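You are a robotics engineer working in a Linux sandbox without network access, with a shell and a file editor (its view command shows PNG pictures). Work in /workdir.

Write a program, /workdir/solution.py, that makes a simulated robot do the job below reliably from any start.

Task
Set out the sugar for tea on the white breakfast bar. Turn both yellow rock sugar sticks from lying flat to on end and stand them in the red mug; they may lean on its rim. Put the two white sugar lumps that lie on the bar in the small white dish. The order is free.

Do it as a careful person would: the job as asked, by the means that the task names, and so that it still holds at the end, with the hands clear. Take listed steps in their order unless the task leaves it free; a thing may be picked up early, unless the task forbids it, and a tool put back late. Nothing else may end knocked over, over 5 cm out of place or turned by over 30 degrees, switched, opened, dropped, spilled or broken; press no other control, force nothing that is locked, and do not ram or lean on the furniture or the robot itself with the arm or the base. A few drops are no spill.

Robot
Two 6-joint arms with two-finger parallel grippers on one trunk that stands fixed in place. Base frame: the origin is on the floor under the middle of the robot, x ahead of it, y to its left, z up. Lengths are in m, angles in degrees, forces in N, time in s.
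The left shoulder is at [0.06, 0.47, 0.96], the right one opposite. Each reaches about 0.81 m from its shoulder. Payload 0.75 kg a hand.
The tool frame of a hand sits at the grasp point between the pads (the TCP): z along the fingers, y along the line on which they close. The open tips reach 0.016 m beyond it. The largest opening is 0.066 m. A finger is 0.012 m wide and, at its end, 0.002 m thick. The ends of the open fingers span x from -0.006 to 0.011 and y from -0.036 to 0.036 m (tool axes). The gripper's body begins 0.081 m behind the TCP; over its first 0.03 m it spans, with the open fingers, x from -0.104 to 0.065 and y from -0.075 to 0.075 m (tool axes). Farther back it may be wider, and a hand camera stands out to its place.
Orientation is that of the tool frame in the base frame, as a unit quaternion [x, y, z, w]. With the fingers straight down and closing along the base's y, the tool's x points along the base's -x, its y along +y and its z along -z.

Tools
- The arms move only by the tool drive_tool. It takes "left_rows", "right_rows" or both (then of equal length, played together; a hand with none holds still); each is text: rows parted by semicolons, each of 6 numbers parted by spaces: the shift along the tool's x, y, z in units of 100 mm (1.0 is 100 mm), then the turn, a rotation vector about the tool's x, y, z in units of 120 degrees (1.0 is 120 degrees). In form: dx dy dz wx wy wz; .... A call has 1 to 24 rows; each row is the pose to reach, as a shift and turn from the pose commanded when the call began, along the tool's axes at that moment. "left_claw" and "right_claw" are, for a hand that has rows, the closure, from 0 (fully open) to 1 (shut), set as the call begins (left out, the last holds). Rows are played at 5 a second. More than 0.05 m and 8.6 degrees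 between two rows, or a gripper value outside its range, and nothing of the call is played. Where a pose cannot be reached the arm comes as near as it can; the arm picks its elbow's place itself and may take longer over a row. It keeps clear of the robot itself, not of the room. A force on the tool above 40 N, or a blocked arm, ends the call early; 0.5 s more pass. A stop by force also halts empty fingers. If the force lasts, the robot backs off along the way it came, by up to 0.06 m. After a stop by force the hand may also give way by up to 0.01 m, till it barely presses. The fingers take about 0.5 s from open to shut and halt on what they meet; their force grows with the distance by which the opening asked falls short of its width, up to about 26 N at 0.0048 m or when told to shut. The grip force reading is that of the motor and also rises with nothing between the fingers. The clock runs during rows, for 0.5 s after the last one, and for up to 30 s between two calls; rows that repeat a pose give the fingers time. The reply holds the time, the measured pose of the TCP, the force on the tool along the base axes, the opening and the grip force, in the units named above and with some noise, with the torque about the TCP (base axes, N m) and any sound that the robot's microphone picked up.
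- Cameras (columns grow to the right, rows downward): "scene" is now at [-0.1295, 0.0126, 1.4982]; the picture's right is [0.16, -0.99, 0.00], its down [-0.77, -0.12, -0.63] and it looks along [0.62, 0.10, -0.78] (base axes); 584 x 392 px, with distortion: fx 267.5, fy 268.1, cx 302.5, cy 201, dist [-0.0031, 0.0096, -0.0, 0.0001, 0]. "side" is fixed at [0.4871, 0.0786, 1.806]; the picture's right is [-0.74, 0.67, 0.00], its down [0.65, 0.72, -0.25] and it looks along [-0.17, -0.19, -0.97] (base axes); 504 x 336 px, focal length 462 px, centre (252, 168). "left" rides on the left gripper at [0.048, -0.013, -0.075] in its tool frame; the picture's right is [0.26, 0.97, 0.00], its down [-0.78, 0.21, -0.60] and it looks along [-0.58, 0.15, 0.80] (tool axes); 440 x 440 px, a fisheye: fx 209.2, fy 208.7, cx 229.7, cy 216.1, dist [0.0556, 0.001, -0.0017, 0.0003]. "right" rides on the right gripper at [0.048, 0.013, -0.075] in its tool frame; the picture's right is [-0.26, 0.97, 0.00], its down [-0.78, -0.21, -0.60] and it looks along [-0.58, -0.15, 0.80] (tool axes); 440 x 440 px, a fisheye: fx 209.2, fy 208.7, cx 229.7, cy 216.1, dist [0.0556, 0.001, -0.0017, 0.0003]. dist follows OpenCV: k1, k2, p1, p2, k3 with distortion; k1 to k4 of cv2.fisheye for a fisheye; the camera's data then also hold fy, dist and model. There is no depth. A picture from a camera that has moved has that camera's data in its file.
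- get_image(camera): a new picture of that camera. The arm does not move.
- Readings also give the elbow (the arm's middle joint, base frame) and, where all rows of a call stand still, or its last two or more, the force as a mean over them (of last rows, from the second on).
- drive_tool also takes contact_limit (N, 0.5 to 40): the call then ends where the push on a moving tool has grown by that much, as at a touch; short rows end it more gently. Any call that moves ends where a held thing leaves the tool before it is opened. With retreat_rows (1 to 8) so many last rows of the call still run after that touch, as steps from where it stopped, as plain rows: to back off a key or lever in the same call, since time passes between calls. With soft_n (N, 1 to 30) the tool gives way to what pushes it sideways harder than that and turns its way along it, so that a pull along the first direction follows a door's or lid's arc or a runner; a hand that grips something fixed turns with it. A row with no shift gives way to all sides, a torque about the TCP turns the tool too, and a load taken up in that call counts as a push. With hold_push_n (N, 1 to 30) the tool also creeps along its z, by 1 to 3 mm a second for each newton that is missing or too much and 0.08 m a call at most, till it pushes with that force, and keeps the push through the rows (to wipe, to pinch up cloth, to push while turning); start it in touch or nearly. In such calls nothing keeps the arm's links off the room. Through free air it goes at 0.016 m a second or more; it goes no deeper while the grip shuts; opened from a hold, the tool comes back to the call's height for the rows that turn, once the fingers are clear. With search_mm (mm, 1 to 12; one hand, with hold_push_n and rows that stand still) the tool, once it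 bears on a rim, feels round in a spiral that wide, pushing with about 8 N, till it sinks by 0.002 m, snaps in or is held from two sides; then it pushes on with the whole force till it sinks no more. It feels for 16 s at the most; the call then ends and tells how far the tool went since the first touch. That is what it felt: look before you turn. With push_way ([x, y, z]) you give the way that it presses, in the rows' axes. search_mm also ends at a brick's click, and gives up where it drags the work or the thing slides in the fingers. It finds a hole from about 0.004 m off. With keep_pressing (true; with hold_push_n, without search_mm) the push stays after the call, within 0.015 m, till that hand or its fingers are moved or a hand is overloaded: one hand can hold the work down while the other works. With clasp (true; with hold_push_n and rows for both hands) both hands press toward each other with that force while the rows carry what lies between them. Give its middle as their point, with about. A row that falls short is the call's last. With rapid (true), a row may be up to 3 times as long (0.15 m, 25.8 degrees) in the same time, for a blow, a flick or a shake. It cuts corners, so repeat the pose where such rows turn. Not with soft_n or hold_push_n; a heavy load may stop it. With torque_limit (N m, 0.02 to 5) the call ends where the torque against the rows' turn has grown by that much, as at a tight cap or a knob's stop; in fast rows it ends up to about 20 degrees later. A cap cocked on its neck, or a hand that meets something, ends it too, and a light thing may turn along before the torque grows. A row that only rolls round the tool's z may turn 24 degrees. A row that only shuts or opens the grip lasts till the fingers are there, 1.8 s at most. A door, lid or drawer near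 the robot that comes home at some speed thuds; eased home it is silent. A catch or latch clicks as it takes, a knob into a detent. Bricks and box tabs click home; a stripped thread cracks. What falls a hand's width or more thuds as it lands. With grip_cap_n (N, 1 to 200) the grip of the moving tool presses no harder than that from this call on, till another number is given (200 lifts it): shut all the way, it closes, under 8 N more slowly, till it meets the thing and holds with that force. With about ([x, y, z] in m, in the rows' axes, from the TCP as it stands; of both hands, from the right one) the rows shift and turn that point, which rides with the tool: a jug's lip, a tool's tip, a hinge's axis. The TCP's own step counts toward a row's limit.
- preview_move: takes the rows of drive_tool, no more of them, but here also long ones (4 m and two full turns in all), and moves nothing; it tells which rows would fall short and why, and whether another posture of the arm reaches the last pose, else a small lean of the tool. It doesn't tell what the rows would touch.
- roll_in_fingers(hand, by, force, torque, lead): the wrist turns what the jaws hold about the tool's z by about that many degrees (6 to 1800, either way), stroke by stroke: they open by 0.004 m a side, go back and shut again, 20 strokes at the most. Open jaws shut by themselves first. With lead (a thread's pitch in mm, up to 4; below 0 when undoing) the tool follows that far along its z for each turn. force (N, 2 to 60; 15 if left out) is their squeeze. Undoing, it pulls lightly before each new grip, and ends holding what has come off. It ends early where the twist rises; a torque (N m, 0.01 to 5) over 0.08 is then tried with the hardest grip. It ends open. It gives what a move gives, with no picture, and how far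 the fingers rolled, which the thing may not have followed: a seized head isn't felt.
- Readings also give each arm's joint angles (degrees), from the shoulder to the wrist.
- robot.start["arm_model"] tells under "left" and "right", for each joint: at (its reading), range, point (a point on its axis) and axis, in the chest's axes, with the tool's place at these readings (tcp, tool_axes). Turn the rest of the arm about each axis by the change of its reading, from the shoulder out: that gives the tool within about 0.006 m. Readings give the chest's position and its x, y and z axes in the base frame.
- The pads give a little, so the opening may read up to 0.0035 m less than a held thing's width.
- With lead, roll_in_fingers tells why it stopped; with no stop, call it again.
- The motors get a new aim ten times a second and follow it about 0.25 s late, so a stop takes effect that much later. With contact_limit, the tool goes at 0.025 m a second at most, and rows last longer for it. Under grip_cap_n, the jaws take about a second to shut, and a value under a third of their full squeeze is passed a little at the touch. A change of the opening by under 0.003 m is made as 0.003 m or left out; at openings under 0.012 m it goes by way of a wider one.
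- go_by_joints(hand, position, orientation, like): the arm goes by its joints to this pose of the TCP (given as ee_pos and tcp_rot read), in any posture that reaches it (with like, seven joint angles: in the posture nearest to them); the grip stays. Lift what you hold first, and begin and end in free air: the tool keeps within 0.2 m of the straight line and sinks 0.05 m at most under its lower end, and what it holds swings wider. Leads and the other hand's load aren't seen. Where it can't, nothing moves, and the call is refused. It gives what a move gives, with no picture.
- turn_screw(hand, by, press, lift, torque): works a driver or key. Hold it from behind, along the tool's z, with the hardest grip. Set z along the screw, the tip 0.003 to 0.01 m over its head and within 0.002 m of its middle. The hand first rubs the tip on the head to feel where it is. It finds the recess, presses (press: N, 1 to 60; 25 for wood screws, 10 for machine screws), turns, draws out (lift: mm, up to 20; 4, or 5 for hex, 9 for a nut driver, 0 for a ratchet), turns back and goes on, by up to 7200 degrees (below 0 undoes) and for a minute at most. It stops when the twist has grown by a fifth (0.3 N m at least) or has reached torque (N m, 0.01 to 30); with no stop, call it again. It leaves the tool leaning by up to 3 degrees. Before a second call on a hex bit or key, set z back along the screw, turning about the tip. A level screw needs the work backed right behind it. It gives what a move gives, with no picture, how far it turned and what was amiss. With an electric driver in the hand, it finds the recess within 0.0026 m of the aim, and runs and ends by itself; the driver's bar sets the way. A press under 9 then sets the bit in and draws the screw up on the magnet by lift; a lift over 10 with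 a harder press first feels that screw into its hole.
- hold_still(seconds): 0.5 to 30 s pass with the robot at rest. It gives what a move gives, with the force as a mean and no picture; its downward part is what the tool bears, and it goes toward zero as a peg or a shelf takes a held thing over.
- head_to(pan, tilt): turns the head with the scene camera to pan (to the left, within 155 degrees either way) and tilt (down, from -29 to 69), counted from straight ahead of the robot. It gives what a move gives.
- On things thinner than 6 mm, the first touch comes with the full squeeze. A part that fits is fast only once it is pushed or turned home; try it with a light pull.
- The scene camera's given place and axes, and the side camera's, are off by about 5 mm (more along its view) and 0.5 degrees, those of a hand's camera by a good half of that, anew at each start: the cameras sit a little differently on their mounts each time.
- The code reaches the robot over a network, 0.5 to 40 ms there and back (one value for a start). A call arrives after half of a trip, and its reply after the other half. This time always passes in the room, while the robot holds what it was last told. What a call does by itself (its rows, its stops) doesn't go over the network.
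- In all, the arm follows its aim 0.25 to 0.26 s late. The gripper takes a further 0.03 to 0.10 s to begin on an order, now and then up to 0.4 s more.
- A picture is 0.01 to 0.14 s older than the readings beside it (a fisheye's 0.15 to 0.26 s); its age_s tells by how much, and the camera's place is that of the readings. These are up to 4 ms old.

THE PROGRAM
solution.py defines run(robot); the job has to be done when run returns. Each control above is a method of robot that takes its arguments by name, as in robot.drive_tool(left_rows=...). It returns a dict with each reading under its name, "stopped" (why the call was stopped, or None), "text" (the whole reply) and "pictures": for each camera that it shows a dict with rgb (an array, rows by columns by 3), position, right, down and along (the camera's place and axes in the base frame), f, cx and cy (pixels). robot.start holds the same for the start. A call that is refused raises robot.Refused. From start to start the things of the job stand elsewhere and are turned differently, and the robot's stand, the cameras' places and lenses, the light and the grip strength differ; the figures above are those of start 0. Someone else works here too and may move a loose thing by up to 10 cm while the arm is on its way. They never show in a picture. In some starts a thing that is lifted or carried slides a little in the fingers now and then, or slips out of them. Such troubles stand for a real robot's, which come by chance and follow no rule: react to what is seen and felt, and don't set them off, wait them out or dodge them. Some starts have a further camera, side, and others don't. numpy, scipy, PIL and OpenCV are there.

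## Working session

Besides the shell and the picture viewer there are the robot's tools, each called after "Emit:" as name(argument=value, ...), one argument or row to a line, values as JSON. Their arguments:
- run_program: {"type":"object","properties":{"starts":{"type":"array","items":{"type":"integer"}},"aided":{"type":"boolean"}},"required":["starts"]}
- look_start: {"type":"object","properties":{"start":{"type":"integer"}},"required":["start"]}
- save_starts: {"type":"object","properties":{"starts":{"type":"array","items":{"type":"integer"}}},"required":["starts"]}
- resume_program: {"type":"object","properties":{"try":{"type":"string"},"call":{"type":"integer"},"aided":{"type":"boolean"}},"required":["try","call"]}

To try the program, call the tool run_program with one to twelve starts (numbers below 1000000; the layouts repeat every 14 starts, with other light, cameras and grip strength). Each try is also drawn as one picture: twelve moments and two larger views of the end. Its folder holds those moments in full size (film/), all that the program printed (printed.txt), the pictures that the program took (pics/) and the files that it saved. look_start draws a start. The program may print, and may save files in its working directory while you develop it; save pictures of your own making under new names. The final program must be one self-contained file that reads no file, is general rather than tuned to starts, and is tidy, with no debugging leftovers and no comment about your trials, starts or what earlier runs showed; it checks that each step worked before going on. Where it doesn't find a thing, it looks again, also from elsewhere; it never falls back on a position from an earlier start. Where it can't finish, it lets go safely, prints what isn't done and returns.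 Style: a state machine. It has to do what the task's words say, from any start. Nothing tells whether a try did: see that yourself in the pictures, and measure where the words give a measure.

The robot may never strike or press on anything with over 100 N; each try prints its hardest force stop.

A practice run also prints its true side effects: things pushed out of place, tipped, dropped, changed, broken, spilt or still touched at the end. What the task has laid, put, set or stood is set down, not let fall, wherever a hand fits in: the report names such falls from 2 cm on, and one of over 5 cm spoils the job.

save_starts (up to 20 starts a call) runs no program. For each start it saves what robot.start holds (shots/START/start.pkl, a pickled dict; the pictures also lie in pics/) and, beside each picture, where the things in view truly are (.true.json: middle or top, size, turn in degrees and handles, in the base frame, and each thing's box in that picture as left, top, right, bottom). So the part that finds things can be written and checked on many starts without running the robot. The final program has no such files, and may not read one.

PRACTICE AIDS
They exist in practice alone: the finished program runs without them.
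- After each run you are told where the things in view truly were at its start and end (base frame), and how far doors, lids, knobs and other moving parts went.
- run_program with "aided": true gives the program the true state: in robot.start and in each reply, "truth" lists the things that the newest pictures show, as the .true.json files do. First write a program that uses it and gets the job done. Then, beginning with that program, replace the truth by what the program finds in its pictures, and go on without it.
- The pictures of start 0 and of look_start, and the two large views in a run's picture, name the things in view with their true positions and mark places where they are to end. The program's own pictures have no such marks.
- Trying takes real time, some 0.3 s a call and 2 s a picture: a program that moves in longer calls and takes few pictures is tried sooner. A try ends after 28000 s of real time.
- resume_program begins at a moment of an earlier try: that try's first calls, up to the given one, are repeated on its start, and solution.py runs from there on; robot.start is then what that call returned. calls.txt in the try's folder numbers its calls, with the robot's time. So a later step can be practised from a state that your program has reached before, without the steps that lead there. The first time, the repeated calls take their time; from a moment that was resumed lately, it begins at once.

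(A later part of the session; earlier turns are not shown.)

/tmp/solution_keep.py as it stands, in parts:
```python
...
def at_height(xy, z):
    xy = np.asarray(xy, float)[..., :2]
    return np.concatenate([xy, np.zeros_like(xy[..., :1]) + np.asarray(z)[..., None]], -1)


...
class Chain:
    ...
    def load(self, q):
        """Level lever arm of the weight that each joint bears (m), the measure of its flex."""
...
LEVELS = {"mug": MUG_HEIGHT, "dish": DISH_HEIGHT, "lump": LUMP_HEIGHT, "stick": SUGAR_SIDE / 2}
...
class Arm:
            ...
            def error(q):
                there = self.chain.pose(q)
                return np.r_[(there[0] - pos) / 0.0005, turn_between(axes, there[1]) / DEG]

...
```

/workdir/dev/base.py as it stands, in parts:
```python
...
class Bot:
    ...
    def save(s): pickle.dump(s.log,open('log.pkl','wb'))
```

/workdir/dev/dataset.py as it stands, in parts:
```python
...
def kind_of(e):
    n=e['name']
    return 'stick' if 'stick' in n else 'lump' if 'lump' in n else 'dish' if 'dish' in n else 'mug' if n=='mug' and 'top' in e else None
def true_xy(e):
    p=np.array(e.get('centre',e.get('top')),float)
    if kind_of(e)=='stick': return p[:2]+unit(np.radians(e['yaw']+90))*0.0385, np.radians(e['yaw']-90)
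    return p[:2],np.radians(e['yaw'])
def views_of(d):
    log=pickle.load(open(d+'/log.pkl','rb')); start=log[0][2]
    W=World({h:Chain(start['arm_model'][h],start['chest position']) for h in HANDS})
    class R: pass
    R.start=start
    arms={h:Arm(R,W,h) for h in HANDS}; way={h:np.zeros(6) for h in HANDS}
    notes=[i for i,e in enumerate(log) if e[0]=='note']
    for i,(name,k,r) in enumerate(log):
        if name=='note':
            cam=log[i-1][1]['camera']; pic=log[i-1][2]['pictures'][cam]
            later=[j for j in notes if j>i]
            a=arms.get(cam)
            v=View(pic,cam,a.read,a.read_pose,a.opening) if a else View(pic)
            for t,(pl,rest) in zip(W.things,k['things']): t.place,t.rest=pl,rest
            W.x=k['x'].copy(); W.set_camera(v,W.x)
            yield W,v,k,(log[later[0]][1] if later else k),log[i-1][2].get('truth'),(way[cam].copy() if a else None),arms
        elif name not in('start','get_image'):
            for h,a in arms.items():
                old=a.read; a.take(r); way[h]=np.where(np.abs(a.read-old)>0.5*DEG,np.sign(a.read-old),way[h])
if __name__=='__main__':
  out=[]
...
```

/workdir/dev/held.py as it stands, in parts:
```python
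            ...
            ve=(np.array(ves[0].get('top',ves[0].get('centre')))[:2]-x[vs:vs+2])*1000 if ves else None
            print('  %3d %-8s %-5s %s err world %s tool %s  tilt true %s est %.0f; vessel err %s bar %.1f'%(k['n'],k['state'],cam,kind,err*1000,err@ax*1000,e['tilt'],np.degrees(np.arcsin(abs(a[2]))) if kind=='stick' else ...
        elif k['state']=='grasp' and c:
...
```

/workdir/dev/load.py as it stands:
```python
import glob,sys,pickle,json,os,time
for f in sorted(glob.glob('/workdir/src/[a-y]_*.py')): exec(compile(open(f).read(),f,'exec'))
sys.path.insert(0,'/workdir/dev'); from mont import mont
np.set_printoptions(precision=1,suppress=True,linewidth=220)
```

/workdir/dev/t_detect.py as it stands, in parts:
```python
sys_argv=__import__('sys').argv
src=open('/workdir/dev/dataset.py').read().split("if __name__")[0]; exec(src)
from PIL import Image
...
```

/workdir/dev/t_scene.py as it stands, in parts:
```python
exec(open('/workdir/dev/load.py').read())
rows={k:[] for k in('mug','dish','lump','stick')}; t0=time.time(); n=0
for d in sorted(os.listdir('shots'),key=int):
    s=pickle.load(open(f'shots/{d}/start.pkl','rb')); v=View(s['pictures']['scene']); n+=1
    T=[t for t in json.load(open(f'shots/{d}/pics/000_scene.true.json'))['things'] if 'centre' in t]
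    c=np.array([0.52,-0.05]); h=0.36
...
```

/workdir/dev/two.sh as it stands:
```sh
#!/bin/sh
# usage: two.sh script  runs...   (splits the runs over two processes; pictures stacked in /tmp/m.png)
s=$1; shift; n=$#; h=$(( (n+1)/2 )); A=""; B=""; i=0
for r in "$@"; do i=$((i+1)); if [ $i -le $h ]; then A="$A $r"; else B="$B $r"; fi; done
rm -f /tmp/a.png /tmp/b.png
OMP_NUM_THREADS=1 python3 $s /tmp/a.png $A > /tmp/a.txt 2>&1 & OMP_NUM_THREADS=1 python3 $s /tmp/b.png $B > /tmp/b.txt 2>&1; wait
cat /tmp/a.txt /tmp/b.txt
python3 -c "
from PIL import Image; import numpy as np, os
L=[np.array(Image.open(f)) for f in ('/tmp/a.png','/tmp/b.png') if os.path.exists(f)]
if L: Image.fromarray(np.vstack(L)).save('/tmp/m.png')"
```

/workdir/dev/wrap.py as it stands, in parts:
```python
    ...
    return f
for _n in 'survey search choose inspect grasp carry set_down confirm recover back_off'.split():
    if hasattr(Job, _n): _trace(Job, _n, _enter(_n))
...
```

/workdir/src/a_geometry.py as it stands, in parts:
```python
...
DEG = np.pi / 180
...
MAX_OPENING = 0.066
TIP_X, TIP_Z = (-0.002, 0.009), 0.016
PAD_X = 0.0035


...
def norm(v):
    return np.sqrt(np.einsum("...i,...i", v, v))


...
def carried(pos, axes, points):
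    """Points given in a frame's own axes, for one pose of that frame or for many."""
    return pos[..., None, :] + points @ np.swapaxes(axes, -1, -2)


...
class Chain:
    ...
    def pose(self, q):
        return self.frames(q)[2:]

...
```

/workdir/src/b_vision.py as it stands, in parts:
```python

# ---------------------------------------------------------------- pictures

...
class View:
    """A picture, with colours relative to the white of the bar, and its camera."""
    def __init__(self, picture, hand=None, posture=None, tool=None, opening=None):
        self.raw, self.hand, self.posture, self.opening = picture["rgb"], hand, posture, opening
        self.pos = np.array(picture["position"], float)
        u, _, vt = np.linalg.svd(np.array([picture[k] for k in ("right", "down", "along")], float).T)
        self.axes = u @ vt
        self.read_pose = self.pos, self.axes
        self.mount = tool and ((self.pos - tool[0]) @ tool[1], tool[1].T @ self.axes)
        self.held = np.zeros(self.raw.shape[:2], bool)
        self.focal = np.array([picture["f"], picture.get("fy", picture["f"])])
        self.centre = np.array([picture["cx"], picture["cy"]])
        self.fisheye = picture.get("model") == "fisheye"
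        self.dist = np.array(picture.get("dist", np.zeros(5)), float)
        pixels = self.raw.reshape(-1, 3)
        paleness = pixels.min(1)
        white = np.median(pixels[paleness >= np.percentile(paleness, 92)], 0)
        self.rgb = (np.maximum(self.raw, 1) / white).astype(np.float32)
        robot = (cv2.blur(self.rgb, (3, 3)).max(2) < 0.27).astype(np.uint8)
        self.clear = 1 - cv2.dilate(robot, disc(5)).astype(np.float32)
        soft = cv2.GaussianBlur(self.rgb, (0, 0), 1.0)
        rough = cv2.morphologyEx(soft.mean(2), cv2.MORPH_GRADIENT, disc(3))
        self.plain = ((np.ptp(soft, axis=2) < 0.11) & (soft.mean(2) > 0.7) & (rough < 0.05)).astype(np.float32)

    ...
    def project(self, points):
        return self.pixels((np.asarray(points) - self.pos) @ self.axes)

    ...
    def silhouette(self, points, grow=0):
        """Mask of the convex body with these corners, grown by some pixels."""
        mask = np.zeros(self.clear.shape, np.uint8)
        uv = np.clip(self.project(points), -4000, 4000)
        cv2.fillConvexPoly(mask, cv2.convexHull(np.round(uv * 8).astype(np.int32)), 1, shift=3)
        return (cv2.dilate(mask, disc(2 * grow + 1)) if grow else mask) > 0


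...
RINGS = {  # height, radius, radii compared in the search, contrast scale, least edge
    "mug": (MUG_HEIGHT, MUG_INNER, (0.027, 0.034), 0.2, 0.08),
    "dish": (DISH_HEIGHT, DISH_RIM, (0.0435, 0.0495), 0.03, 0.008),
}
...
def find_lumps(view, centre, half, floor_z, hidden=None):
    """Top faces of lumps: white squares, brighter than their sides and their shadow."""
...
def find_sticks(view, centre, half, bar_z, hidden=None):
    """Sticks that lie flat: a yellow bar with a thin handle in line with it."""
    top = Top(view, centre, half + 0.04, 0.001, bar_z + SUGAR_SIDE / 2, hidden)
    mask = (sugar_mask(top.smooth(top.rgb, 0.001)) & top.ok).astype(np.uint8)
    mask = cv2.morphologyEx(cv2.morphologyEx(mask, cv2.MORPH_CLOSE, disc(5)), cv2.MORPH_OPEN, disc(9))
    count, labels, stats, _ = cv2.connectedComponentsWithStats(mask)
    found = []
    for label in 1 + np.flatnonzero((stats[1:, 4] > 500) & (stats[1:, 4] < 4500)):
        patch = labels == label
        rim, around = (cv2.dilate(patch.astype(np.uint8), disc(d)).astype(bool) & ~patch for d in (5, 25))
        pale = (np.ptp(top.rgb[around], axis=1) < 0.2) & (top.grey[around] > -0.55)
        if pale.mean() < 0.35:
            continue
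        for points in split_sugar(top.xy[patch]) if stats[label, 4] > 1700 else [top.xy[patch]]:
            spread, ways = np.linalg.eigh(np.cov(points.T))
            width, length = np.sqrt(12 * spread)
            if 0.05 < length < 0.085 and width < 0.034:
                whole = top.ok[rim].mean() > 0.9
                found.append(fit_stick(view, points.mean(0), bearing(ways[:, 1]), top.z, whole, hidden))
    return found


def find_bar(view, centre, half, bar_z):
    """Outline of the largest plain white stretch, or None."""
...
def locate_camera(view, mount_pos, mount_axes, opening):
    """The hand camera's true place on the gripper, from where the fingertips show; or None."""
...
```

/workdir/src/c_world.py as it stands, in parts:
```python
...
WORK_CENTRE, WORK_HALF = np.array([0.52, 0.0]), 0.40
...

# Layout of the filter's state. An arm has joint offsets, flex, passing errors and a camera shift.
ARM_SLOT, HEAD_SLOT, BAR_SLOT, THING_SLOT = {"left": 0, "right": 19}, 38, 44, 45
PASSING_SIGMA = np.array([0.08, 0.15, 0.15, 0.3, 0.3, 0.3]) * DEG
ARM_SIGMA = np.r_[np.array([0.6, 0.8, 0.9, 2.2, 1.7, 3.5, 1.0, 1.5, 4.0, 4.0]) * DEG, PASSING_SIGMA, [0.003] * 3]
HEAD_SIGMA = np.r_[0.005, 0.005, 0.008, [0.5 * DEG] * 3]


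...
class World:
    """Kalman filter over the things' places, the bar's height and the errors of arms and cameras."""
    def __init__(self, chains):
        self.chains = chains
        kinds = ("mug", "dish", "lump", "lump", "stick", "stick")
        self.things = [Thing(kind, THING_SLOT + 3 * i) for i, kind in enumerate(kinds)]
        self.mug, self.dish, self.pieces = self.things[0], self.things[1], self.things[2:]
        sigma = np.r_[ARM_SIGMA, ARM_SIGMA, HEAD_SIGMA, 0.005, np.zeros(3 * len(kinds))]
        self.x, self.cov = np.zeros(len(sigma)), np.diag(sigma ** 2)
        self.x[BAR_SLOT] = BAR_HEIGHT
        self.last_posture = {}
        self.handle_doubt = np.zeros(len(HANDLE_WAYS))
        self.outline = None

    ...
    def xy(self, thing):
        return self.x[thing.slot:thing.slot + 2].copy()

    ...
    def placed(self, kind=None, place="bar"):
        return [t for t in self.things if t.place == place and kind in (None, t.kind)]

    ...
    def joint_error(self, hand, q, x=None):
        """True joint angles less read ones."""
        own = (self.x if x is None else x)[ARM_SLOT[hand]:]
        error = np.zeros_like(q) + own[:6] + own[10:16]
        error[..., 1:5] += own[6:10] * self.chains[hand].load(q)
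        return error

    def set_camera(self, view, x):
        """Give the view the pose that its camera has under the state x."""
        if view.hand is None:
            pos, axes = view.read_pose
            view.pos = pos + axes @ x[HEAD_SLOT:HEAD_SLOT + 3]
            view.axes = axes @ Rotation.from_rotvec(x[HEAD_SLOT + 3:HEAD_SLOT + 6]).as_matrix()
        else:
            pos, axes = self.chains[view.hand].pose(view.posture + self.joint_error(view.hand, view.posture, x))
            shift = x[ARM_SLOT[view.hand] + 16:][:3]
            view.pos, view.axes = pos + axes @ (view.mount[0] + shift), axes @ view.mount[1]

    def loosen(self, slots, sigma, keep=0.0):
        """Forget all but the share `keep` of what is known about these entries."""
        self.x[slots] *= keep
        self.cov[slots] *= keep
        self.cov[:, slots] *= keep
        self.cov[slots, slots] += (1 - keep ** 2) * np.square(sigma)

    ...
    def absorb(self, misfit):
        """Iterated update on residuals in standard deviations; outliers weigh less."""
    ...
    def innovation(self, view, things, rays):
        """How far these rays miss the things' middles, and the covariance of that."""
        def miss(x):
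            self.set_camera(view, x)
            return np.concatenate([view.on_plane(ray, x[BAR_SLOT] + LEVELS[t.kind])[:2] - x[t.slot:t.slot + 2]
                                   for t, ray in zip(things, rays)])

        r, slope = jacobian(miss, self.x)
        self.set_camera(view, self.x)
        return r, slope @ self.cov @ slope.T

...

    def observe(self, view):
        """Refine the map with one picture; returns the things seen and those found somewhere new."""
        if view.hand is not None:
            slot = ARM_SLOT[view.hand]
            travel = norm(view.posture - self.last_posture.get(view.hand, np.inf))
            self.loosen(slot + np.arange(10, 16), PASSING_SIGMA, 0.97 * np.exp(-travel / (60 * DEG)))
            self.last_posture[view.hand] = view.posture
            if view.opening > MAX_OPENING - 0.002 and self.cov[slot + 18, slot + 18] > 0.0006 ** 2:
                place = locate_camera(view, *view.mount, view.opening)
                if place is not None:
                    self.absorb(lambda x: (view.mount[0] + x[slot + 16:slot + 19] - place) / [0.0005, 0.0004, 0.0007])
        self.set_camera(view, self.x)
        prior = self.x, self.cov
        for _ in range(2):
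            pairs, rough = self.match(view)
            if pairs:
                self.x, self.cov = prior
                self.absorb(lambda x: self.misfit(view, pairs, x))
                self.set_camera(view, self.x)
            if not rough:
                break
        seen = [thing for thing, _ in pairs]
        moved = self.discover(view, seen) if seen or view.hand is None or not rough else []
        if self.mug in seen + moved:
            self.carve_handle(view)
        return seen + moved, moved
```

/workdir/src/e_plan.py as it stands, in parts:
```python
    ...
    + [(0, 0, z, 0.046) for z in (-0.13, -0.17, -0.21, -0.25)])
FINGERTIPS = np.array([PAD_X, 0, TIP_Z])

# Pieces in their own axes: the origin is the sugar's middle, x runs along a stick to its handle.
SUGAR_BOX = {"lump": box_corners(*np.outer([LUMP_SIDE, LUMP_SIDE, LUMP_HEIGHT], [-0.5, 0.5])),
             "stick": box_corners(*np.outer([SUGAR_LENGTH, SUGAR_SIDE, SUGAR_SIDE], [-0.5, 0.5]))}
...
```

```bash
cd /workdir && cat > /tmp/b.py <<'E'
exec(open('/workdir/dev/load.py').read())
from PIL import Image
ims=[]
for d in (2,16,17,27,1001,1003,1010,50001):
    s=pickle.load(open(f'shots/{d}/start.pkl','rb')); v=View(s['pictures']['scene'])
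    T=[t for t in json.load(open(f'shots/{d}/pics/000_scene.true.json'))['things'] if 'centre' in t and ('lump' in t['name'] or 'stick' in t['name'])]
    c=np.mean([t['centre'] for t in T],0); uv=v.project(c)
    im=cv2.resize(cv2.getRectSubPix(v.raw,(130,100),tuple(map(float,uv))),(455,350),interpolation=cv2.INTER_CUBIC)
    F=find_lumps(v,c,0.25,.895)+find_sticks(v,c,0.25,.895)
    for f in F:
        p=(v.project(at_height(f.xy,.895+LEVELS[f.kind]))-uv+[65,50])*3.5
        cv2.putText(im,'%s%.2f%s'%(f.kind[0],f.score,'' if f.sure else '?'),(int(p[0])+10,int(p[1])-10),0,0.45,(0,0,255),1,cv2.LINE_AA)
    cv2.putText(im,str(d),(4,16),0,0.6,(0,160,0),2); ims.append(im)
Image.fromarray(np.vstack([np.hstack(ims[:4]),np.hstack(ims[4:])])).save('/tmp/m.png')
E
OMP_NUM_THREADS=1 python3 /tmp/b.py
```

```text
(no output)
```

View /tmp/m.png

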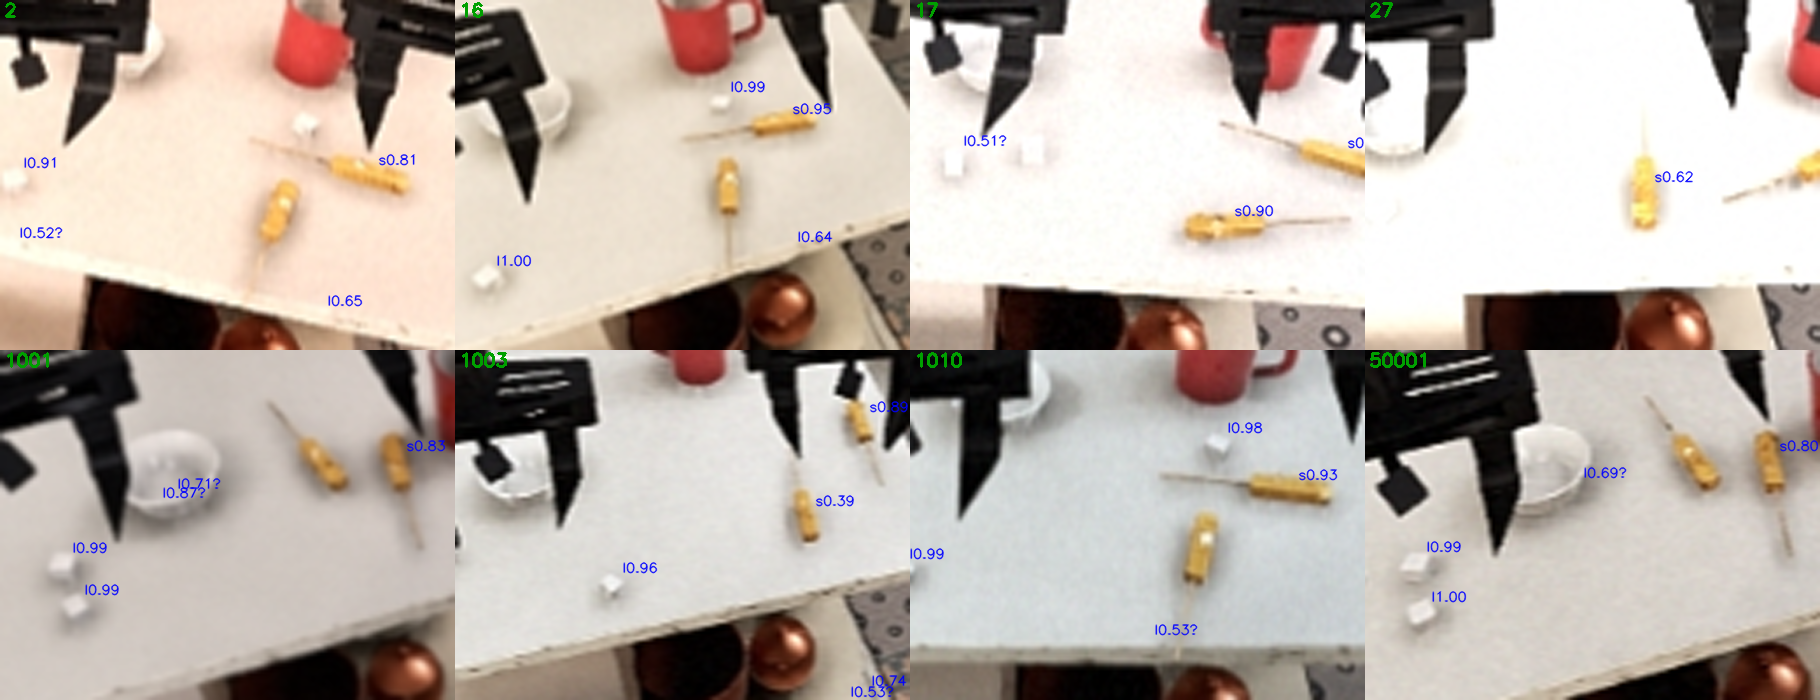

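```bash
cd /workdir && sed -i 's/cv2.MORPH_CLOSE, disc(5)), cv2.MORPH_OPEN, disc(9))/cv2.MORPH_CLOSE, disc(11)), cv2.MORPH_OPEN, disc(9))/' src/b_vision.py && cat > /tmp/b.py <<'E'
exec(open('/workdir/dev/load.py').read())
from PIL import Image
R=[]
for d in sorted(os.listdir('shots'),key=int):
    s=pickle.load(open(f'shots/{d}/start.pkl','rb'))
    for c in('scene','left','right'):
        a=s['pictures'][c]['rgb']; m=a.min(2)
        R.append((float((m>=252).mean()),int(np.percentile(m,96)),d,c))
for c in ('scene','hand'):
    X=sorted([r for r in R if (r[3]=='scene')==(c=='scene')],reverse=True)
    print(c,len(X),[(round(a,2),b,d,k[0]) for a,b,d,k in X[:16]]); print(np.percentile([r[1] for r in X],[0,10,25,50,75,90]))
X=sorted([r for r in R if r[3]!='scene'],reverse=True)[:8]
ims=[cv2.putText(pickle.load(open(f'shots/{d}/start.pkl','rb'))['pictures'][c]['rgb'].copy(),d+c,(4,16),0,0.6,(0,160,0),2) for _,_,d,c in X]
Image.fromarray(np.vstack([np.hstack(ims[:4]),np.hstack(ims[4:])])).save('/tmp/m.png')
for r in range(6):
    print(r,[int(np.percentile(np.array(Image.open(f))[...,:3].min(2),96)) for f in sorted(glob.glob(f'runs/011_start{r}/pics/*_right.png'))[:30]])
E
OMP_NUM_THREADS=1 python3 /tmp/b.py
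```

```text
scene 68 [(0.1, 255, '27', 's'), (0.07, 254, '106', 's'), (0.06, 253, '18', 's'), (0.02, 242, '4', 's'), (0.02, 247, '17', 's'), (0.01, 247, '14', 's'), (0.01, 243, '1000', 's'), (0.0, 237, '104', 's'), (0.0, 222, '8', 's'), (0.0, 240, '13', 's'), (0.0, 232, '1004', 's'), (0.0, 214, '1003', 's'), (0.0, 212, '9', 's'), (0.0, 222, '19', 's'), (0.0, 228, '1013', 's'), (0.0, 218, '1007', 's')]
[167.  191.4 204.  214.  224.2 240.6]
hand 136 [(0.23, 255, '18', 'r'), (0.18, 255, '106', 'r'), (0.17, 255, '6', 'r'), (0.15, 255, '104', 'r'), (0.09, 254, '13', 'r'), (0.08, 254, '1009', 'r'), (0.06, 254, '148', 'r'), (0.04, 251, '3', 'l'), (0.03, 250, '2', 'l'), (0.02, 246, '1003', 'l'), (0.02, 246, '12', 'l'), (0.02, 245, '1', 'l'), (0.01, 242, '160', 'r'), (0.01, 246, '1013', 'r'), (0.01, 245, '1011', 'r'), (0.01, 243, '1007', 'l')]
[142.  173.  194.  215.5 228.2 245. ]
0 [237, 234, 244, 235, 227, 226, 211, 207, 223, 241, 249, 219, 227, 250, 230, 222, 238, 238, 217, 224, 235, 227, 220, 215, 232, 228]
1 [201, 220, 212, 205, 200, 209, 203, 194, 203, 201, 203, 212, 191, 197, 211, 207, 216, 201, 211, 200, 209, 209, 219, 215, 208, 200, 200, 195, 188, 200]
2 [220, 233, 238, 221, 246, 254, 221, 237, 235, 232, 229, 240, 221, 226, 224, 226, 230, 219, 221, 247, 228, 228, 242, 226, 234, 224, 254, 232, 229, 219]
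3 [245, 228, 254, 235, 243, 234, 255, 238, 251, 255, 254, 255, 254, 245, 227, 249, 241, 245, 243, 254, 250, 236, 249, 243]
4 [194, 215, 197, 195, 201, 194, 195, 200, 197, 193, 190, 180, 193, 177, 207, 192, 189, 200, 194, 184, 189, 189, 202, 208, 202, 201, 194, 166, 205, 196]
5 [235, 206, 232, 213, 222, 224, 213, 203, 210, 195, 220, 240, 218, 215, 202, 199, 201, 209, 211, 216, 203, 207, 207, 234, 195, 200, 214, 228, 217, 205]
```

View /tmp/m.png

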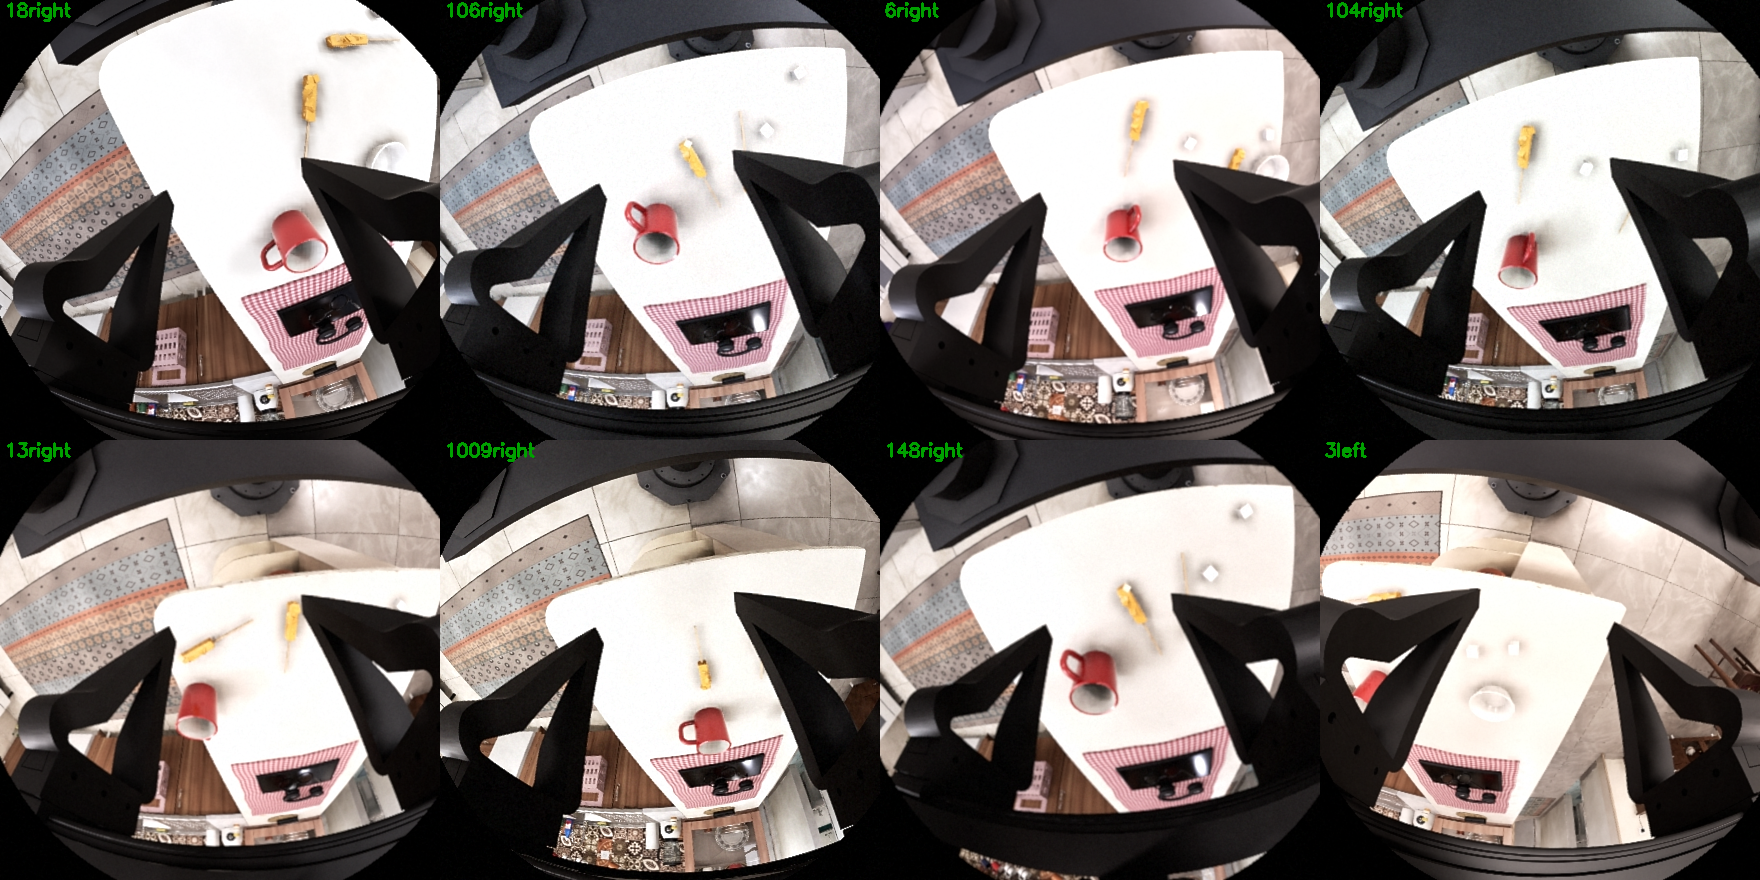

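```bash
cd /workdir && python3 - <<'E'
p='/workdir/src/c_world.py'; s=open(p).read()
s=s.replace('''# Layout of the filter's state. An arm has joint offsets, flex, passing errors and a camera shift.
ARM_SLOT, HEAD_SLOT, BAR_SLOT, THING_SLOT = {"left": 0, "right": 19}, 38, 44, 45
PASSING_SIGMA = np.array([0.08, 0.15, 0.15, 0.3, 0.3, 0.3]) * DEG
ARM_SIGMA = np.r_[np.array([0.6, 0.8, 0.9, 2.2, 1.7, 3.5, 1.0, 1.5, 4.0, 4.0]) * DEG, PASSING_SIGMA, [0.003] * 3]
HEAD_SIGMA = np.r_[0.005, 0.005, 0.008, [0.5 * DEG] * 3]
''','''# Layout of the filter's state. An arm has joint offsets, flex and passing errors; a camera, a shift and a turn.
ARM_SLOT, CAMERA_SLOT = {"left": 0, "right": 16}, {"left": 32, "right": 38, None: 44}
BAR_SLOT, THING_SLOT = 50, 51
PASSING_SIGMA = np.array([0.06, 0.1, 0.1, 0.2, 0.2, 0.2]) * DEG
ARM_SIGMA = np.r_[np.array([0.6, 0.8, 0.9, 2.2, 1.7, 3.5, 1.0, 1.5, 4.0, 4.0]) * DEG, PASSING_SIGMA]
HAND_CAMERA_SIGMA = np.r_[[0.003] * 3, [0.3 * DEG] * 3]
HEAD_CAMERA_SIGMA = np.r_[0.005, 0.005, 0.008, [0.5 * DEG] * 3]
BAR_SIGMA = 0.0015
''')
s=s.replace("sigma = np.r_[ARM_SIGMA, ARM_SIGMA, HEAD_SIGMA, 0.005, np.zeros(3 * len(kinds))]","""sigma = np.r_[ARM_SIGMA, ARM_SIGMA, HAND_CAMERA_SIGMA, HAND_CAMERA_SIGMA, HEAD_CAMERA_SIGMA,
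                      BAR_SIGMA, np.zeros(3 * len(kinds))]""")
a=s.index("    def set_camera(self, view, x):"); b=s.index("    def loosen(")
s=s[:a]+'''    def mount(self, view, x):
        """The camera's true pose on what carries it, under the state x."""
        error, (pos, axes) = x[CAMERA_SLOT[view.hand]:][:6], view.mount
        return pos + axes @ error[:3], axes @ Rotation.from_rotvec(error[3:]).as_matrix()

    def set_camera(self, view, x):
        """Give the view the pose that its camera has under the state x."""
        view.pos, view.axes = self.mount(view, x)
        if view.hand is not None:
            pos, axes = self.chains[view.hand].pose(view.posture + self.joint_error(view.hand, view.posture, x))
            view.pos, view.axes = pos + axes @ view.pos, axes @ view.axes

'''+s[b:]
a=s.index("            if view.opening > MAX_OPENING - 0.002"); b=s.index("        self.set_camera(view, self.x)\n        prior")
s=s[:a]+'''            if view.opening > MAX_OPENING - 0.002 and view.hand not in self.located:
                self.locate(view)
'''+s[b:]
s=s.replace('''    def observe(self, view):
''','''    def locate(self, view):
        """Tie a hand's camera to its fingertips."""
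        place = locate_camera(view, *view.mount, view.opening)
        if place is not None:
            tips = (FINGERTIPS - place) @ view.mount[1]

            def misfit(x):
                pos, axes = self.mount(view, x)
                return (pos + axes @ tips - FINGERTIPS) / [0.0005, 0.0004, 0.0007]

            self.absorb(misfit)
            self.located.add(view.hand)

    def observe(self, view):
''')
s=s.replace("        self.last_posture = {}\n","        self.last_posture, self.located = {}, set()\n")
open(p,'w').write(s)
p='/workdir/src/b_vision.py'; s=open(p).read()
s=s.replace('''        self.read_pose = self.pos, self.axes
        self.mount = tool and ((self.pos - tool[0]) @ tool[1], tool[1].T @ self.axes)
''','''        self.mount = ((self.pos - tool[0]) @ tool[1], tool[1].T @ self.axes) if tool else (self.pos, self.axes)
''')
open(p,'w').write(s)
p='/workdir/src/e_plan.py'; s=open(p).read()
s=s.replace("FINGERTIPS = np.array([PAD_X, 0, TIP_Z])\n","")
open(p,'w').write(s)
p='/workdir/src/a_geometry.py'; s=open(p).read()
s=s.replace("PAD_X = 0.0035\n","FINGERTIPS = np.array([0.0035, 0, TIP_Z])\n")
open(p,'w').write(s)
# old logs: convert the state layout
p='/workdir/dev/dataset.py'; s=open(p).read()
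s=s.replace("    notes=[i for i,e in enumerate(log) if e[0]=='note']\n","""    notes=[i for i,e in enumerate(log) if e[0]=='note']
    for i in notes:
        o=log[i][1]['x']
        if len(o)==63: log[i][1]['x']=np.r_[o[:16],o[19:35],o[16:19]@arms['left'].mount[1],0,0,0,o[35:38]@arms['right'].mount[1],0,0,0,o[38:]]
""")
s=s.replace("            W.x=k['x'].copy(); W.set_camera(v,W.x)\n            yield","            W.x=k['x'].copy(); W.set_camera(v,W.x); k['T']=log[i-1][2].get('truth')\n            yield")
open(p,'w').write(s)
E
grep -n "PAD_X\|HEAD_SLOT" src/*.py
cat > dev/t_replay.py <<'E'
sys_argv=__import__('sys').argv
src=open('/workdir/dev/dataset.py').read().split("if __name__")[0]; exec(src)
exec(os.environ.get('SET',''))
G=[];P=[];mv=0
for d in sys.argv[2:]:
    N=None; before=None
    for W,v,k,nxt,truth,way,arms in views_of(d):
        if N is None: N=World(W.chains); prev=[t.place for t in N.things]
        if N.outline is None and v.hand is None: N.set_camera(v,N.x); N.outline=find_bar(v,WORK_CENTRE,WORK_HALF+0.1,N.bar_z)
        # follow the job's own changes of place
        for t,o,was in zip(N.things,W.things,prev):
            if o.place!=was and t.kind not in RINGS and (o.place in('hand','home') or was=='hand'):
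                if o.place=='hand':
                    c=[u for u in N.placed(t.kind)]; u=min(c,key=lambda u:norm(N.xy(u)-W.xy(o)),default=None)
                    if u: u.place='hand'; held=u
                elif o.place=='home': held.place,held.rest='home',o.rest
                else: held.place='lost'
        prev=[t.place for t in W.things]
        h=k['hand']
        if h: a=arms[h]; pos,ax=a.chain.pose(a.read+N.joint_error(h,a.read))
        if k['hold'] and v.hand and v.opening>0.0005:
            kind='lump' if k['piece']<4 else 'stick'; hp,ha,w=k['hold']; mid=pos+ax@(hp+ha[:,0]*(0.0385 if kind=='stick' else 0))
            c=[np.array(e['centre']) for e in truth if kind_of(e)==kind]; err=min(c,key=lambda p:norm(p-mid))-mid if c else None
            ves=[true_xy(e)[0] for e in truth if kind_of(e)==('mug' if kind=='stick' else 'dish')]
            if ves: lastves=ves[0]
            if k['state']=='grasp' and before is not None and err is not None:
                rel=err-np.r_[before,0.895-N.bar_z]; G.append((rel@ax[:,1]*1000,rel[2]*1000)); before=None
            if k['state']=='set_down' and err is not None and nxt['things'][k['piece']][0]=='home':
                t=N.mug if kind=='stick' else N.dish
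                if d.endswith('011_start3') and k['n']==132: err=np.array([0.5715,-0.226,mid[2]+0.895-N.bar_z])-mid; lastves=np.array([0.594,-0.219])
                rel=(err-np.r_[lastves-N.xy(t),0.895-N.bar_z])*1000; P.append(rel)
                if os.environ.get('V'): print(d[-7:],k['n'],kind,'put err',rel)
        if k['hold'] and k['state']!='carry': continue
        if k['hold']:
            N.set_camera(v,N.x); v.held=v.silhouette(carried(pos,ax,carried(*k['hold'][:2],SUGAR_BOX['lump' if k['piece']<4 else 'stick']*[1.1,1.3,1.3])),2)
        was=[t.place for t in N.things]; old=[N.xy(t) for t in N.things]
        seen,moved=N.observe(v)
        for t in moved:
            i=N.things.index(t); T=[true_xy(e)[0] for e in truth if kind_of(e)==t.kind]
            if was[i]=='bar' or not any(norm(N.xy(t)-p)<0.02 for p in T):
                mv+=1
                if os.environ.get('V'): print(d[-7:],k['n'],v.hand,'moved',t.kind,was[i],(N.xy(t)-old[i])*1000,'' if any(norm(N.xy(t)-p)<0.02 for p in T) else 'FALSE')
        if k['state']=='grasp' and not k['hold']:
            o=W.things[k['piece']]; u=min(N.placed(o.kind),key=lambda u:norm(N.xy(u)-W.xy(o)),default=None)
            T=[true_xy(e)[0] for e in truth if kind_of(e)==o.kind]
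            before=min(T,key=lambda p:norm(p-N.xy(u)))-N.xy(u) if u and T else None
    if os.environ.get('V'): print(d,'bar %.1f'%(N.bar_z*1000-895),'radii',N.x[THING_SLOT+np.array([2,5])]*1000)
G=np.array(G);P=np.array(P)
print('grasp y,z mean',G.mean(0),'rms',np.sqrt((G**2).mean(0)),'max',np.abs(G).max(0),'| put mean',P.mean(0),'rms',np.sqrt((P**2).mean(0)),'max',np.abs(P).max(0),'moved',mv)
E
time V=1 dev/two.sh dev/t_replay.py runs/011_start*
```

```text
_start0 6 left moved lump bar [-1.6  2.2] 
_start0 6 left moved stick bar [-4.2  6.3] 
_start0 8 left moved lump bar [-5.2 -4.6] 
_start0 24 lump put err [-0.6  1.4  0.8]
_start0 51 lump put err [-1.   1.8 -1.7]
_start0 66 right moved stick bar [81.2 22.3] 
_start0 104 stick put err [-0.9  3.1  5.3]
_start0 133 stick put err [0.8 5.1 1.5]
runs/011_start0 bar -0.2 radii [-0.1  0.2]
_start1 58 lump put err [-0.3  0.   0.6]
_start1 86 lump put err [ 2.1 -1.3  1.5]
_start1 116 stick put err [-10.5  -2.8   4.1]
_start1 147 right moved stick bar [ 27.8 -85. ] 
_start1 162 stick put err [-6.5  1.1  2.2]
runs/011_start1 bar -0.1 radii [0.6 0.1]
_start2 4 None moved lump lost [315.4 187.2] FALSE
_start2 13 left moved lump bar [-33.5 -33.2] FALSE
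_start2 18 right moved stick bar [-2.  3.] 
_start2 39 lump put err [0.4 0.3 0.6]
_start2 72 lump put err [-1.9 -1.   3.3]
_start2 134 stick put err [-5.4  0.9  1. ]
_start2 167 right moved dish bar [-1.7 -3.1] 
runs/011_start2 bar -0.5 radii [-0.3  0.3]
grasp y,z mean [21.4  1.3] rms [84.   1.9] max [325.5   3.8] | put mean [-2.2  0.8  1.7] rms [4.2 2.2 2.5] max [10.5  5.1  5.3] moved 9
_start3 23 lump put err [ 0.4 -1.4  0.7]
_start3 50 lump put err [ 2.  -0.  -0.4]
_start3 79 stick put err [-2.4  1.9  5.6]
_start3 89 right moved dish bar [-2.9 -3.1] 
_start3 132 stick put err [-4.5 -0.6  0. ]
_start3 137 right moved mug bar [-22.8 -13.4] 
runs/011_start3 bar -0.9 radii [-0.   1.1]
_start4 21 right moved stick bar [-0.1 -1.4] 
_start4 36 lump put err [ 1.3  1.5 -0.1]
_start4 63 lump put err [1.4 1.9 0.3]
_start4 89 stick put err [-0.7 -0.2 -0.3]
_start4 117 stick put err [ 0.7  2.4 -1.3]
runs/011_start4 bar 0.5 radii [ 0.6 -0. ]
_start5 24 lump put err [ 0.3  0.7 -1.4]
_start5 52 lump put err [-0.1  0.3 -3.4]
_start5 88 right moved dish bar [-174.5  -77.1] FALSE
_start5 90 None moved dish bar [171.5  75.8] 
_start5 108 stick put err [-0.3  2.9  2.5]
runs/011_start5 bar 1.5 radii [0.2 0.4]
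grasp y,z mean [-0.4  1. ] rms [1.3 1.2] max [2.3 2.2] | put mean [-0.2  0.9  0.2] rms [1.8 1.6 2.2] max [4.5 2.9 5.6] moved 5
real	2m47.189s
user	4m22.913s
sys	0m8.183s
```

```bash
cd /workdir; ls; wc -l src/*.py dev/*; cat src/a_geometry.py
```

```text
dev
old
pics
runs
shots
solution.py
src
start0
   152 src/a_geometry.py
   424 src/b_vision.py
   321 src/c_world.py
   118 src/d_arm.py
   380 src/e_plan.py
   281 src/f_job.py
    70 dev/base.py
     4 dev/build.sh
    23 dev/cam.py
    52 dev/dataset.py
    20 dev/exp1.py
    16 dev/exp2.py
     9 dev/exp3.py
    63 dev/exp4.py
    71 dev/fitmodel.py
    29 dev/held.py
     4 dev/load.py
    13 dev/mont.py
    24 dev/moves.py
   103 dev/see.py
    38 dev/t_detect.py
    17 dev/t_heldpics.py
    37 dev/t_plan.py
    15 dev/t_plan2.py
    49 dev/t_replay.py
    22 dev/t_scene.py
    29 dev/t_world.py
    45 dev/truepose.py
    11 dev/two.sh
    32 dev/view.py
    54 dev/wrap.py
  2526 total
"""Set out the sugar: two rock sugar sticks on end in the mug, two lumps in the dish.

The head camera maps the bar. Every hand-camera picture refines that map together with the
arm's own joint errors, so grasps and set-downs are planned in true, not read, coordinates.
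A state machine (class Job) moves one piece at a time and checks each step.
"""
import itertools
from dataclasses import dataclass, replace

import cv2
import numpy as np
from scipy.optimize import least_squares
from scipy.spatial.transform import Rotation

DEG = np.pi / 180
UP = np.array([0.0, 0.0, 1.0])

# Sizes of the things (m); heights count from the bar's top.
MUG_INNER, MUG_OUTER, MUG_HEIGHT, MUG_FLOOR = 0.0325, 0.036, 0.085, 0.006
MUG_HANDLE = np.array([[0.050, 0.072], [0.062, 0.067], [0.068, 0.055], [0.068, 0.040],
                       [0.063, 0.027], [0.050, 0.020]])
DISH_RIM, DISH_FLAT, DISH_HEIGHT, DISH_FLOOR = 0.046, 0.026, 0.031, 0.004
LUMP_SIDE, LUMP_HEIGHT = 0.018, 0.015
STICK_LENGTH, SUGAR_LENGTH, SUGAR_SIDE, WOOD_RADIUS = 0.138, 0.061, 0.016, 0.002
HANDLE_END = STICK_LENGTH - SUGAR_LENGTH / 2

# The gripper, in tool axes.
MAX_OPENING = 0.066
TIP_X, TIP_Z = (-0.002, 0.009), 0.016
FINGERTIPS = np.array([0.0035, 0, TIP_Z])


# ---------------------------------------------------------------- geometry

def norm(v):
    return np.sqrt(np.einsum("...i,...i", v, v))


def unit(angle):
    return np.stack([np.cos(angle), np.sin(angle)], -1)


def bearing(v):
    return np.arctan2(v[..., 1], v[..., 0])


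def wrap(angle, period=2 * np.pi):
    return (angle + period / 2) % period - period / 2


def at_height(xy, z):
    xy = np.asarray(xy, float)[..., :2]
    return np.concatenate([xy, np.zeros_like(xy[..., :1]) + np.asarray(z)[..., None]], -1)


def grid(*axes):
    """All combinations of the given values, one flat array for each axis."""
    return [a.ravel() for a in np.meshgrid(*axes, indexing="ij")]


def rot(axis, angle):
    angle = np.asarray(angle, float)
    m = np.zeros(angle.shape + (3, 3))
    i, j = (axis + 1) % 3, (axis + 2) % 3
    m[..., axis, axis] = 1
    m[..., i, i] = m[..., j, j] = np.cos(angle)
    m[..., j, i] = np.sin(angle)
    m[..., i, j] = -m[..., j, i]
    return m


def apply(axes, v):
    return (axes @ np.asarray(v, float)[..., None])[..., 0]


def carried(pos, axes, points):
    """Points given in a frame's own axes, for one pose of that frame or for many."""
    return pos[..., None, :] + points @ np.swapaxes(axes, -1, -2)


def tool_axes(heading, tilt, side=0.0):
    """Fingers down, camera facing `heading`; then tipped forward by `tilt` and aside by `side`."""
    return rot(2, heading) @ rot(0, side) @ rot(1, np.pi - np.asarray(tilt))


def segment_distance(points, a, b):
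    along = b - a
    t = np.clip((points - a) @ along / max(along @ along, 1e-12), 0, 1)
    return norm(points - a - t[..., None] * along)


def box_corners(x, y, z):
    return np.stack(grid(x, y, z), -1)


class Chain:
    """Kinematics of one arm; all methods take one posture or an array of them."""

    def __init__(self, model, chest):
        keep = [0, 1, 3, 4, 5, 6]
        point, axis = np.array(model["point"]), np.array(model["axis"])
        self.limits = np.array(model["range"])[keep] * DEG
        self.sign = np.sign(axis[0, 2])
        self.shoulder = point[1] + np.array(chest)
        upper = point[3] - point[1]
        self.upper, self.fore = norm(upper), norm(point[5] - point[3])
        self.hand = norm(np.array(model["tcp"]) - point[5])
        outward = np.cross(axis[1], UP)
        self.crook = np.arctan2(upper @ outward, upper[2]) - model["at"][1] * DEG

    def frames(self, q):
        """Elbow, wrist, TCP and tool axes."""
        q = np.moveaxis(np.asarray(q), -1, 0)
        base = rot(2, self.sign * q[0])
        elbow = self.shoulder + (base @ rot(1, q[1] + self.crook))[..., 2] * self.upper
        fore = base @ rot(1, q[1] + q[2])
        wrist = elbow + fore[..., 2] * self.fore
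        axes = fore @ rot(2, self.sign * q[3]) @ rot(1, q[4]) @ rot(2, self.sign * q[5])
        return elbow, wrist, wrist + axes[..., 2] * self.hand, axes

    def pose(self, q):
        return self.frames(q)[2:]

    def joints(self, pos, axes, near=None):
        """The elbow-up posture for a pose (NaN beyond reach); `near` picks the wrist's branch."""
        wrist = pos - axes[..., 2] * self.hand - self.shoulder
        cosine = (norm(wrist) ** 2 - self.upper ** 2 - self.fore ** 2) / (2 * self.upper * self.fore)
        bend = np.where(np.abs(cosine) <= 1, np.arccos(np.clip(cosine, -1, 1)), np.nan)
        lean = (np.arctan2(norm(wrist[..., :2]), wrist[..., 2])
                - np.arctan2(self.fore * np.sin(bend), self.upper + self.fore * np.cos(bend)))
        m = np.swapaxes(rot(2, bearing(wrist)) @ rot(1, lean + bend), -1, -2) @ axes
        q = np.stack([self.sign * bearing(wrist), lean - self.crook, bend + self.crook,
                      self.sign * np.arctan2(m[..., 1, 2], m[..., 0, 2]),
                      np.arccos(np.clip(m[..., 2, 2], -1, 1)),
                      self.sign * np.arctan2(m[..., 2, 1], -m[..., 2, 0])], -1)
        if near is None:
            return q
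        twin = q * [1, 1, 1, 1, -1, 1] + [0, 0, 0, np.pi, 0, np.pi]
        q, twin = near + wrap(q - near), near + wrap(twin - near)
        return np.where((norm(twin - near) < norm(q - near))[..., None], twin, q)

    def load(self, q):
        """Level lever arm of the weight that each joint bears (m), the measure of its flex."""
        elbow, wrist, _, axes = self.frames(q)
        hand = wrist + axes[..., 2] * self.hand / 2
        swing = rot(2, self.sign * q[..., 0])
        fore = swing @ rot(1, q[..., 1] + q[..., 2])
        pitch = (fore @ rot(2, self.sign * q[..., 3]))[..., 1]
        pivots = [(self.shoulder, swing[..., 1]), (elbow, swing[..., 1]),
                  (wrist, self.sign * fore[..., 2]), (wrist, pitch)]
        return np.stack([(np.cross(UP, hand - at) * axis).sum(-1) for at, axis in pivots], -1)
```

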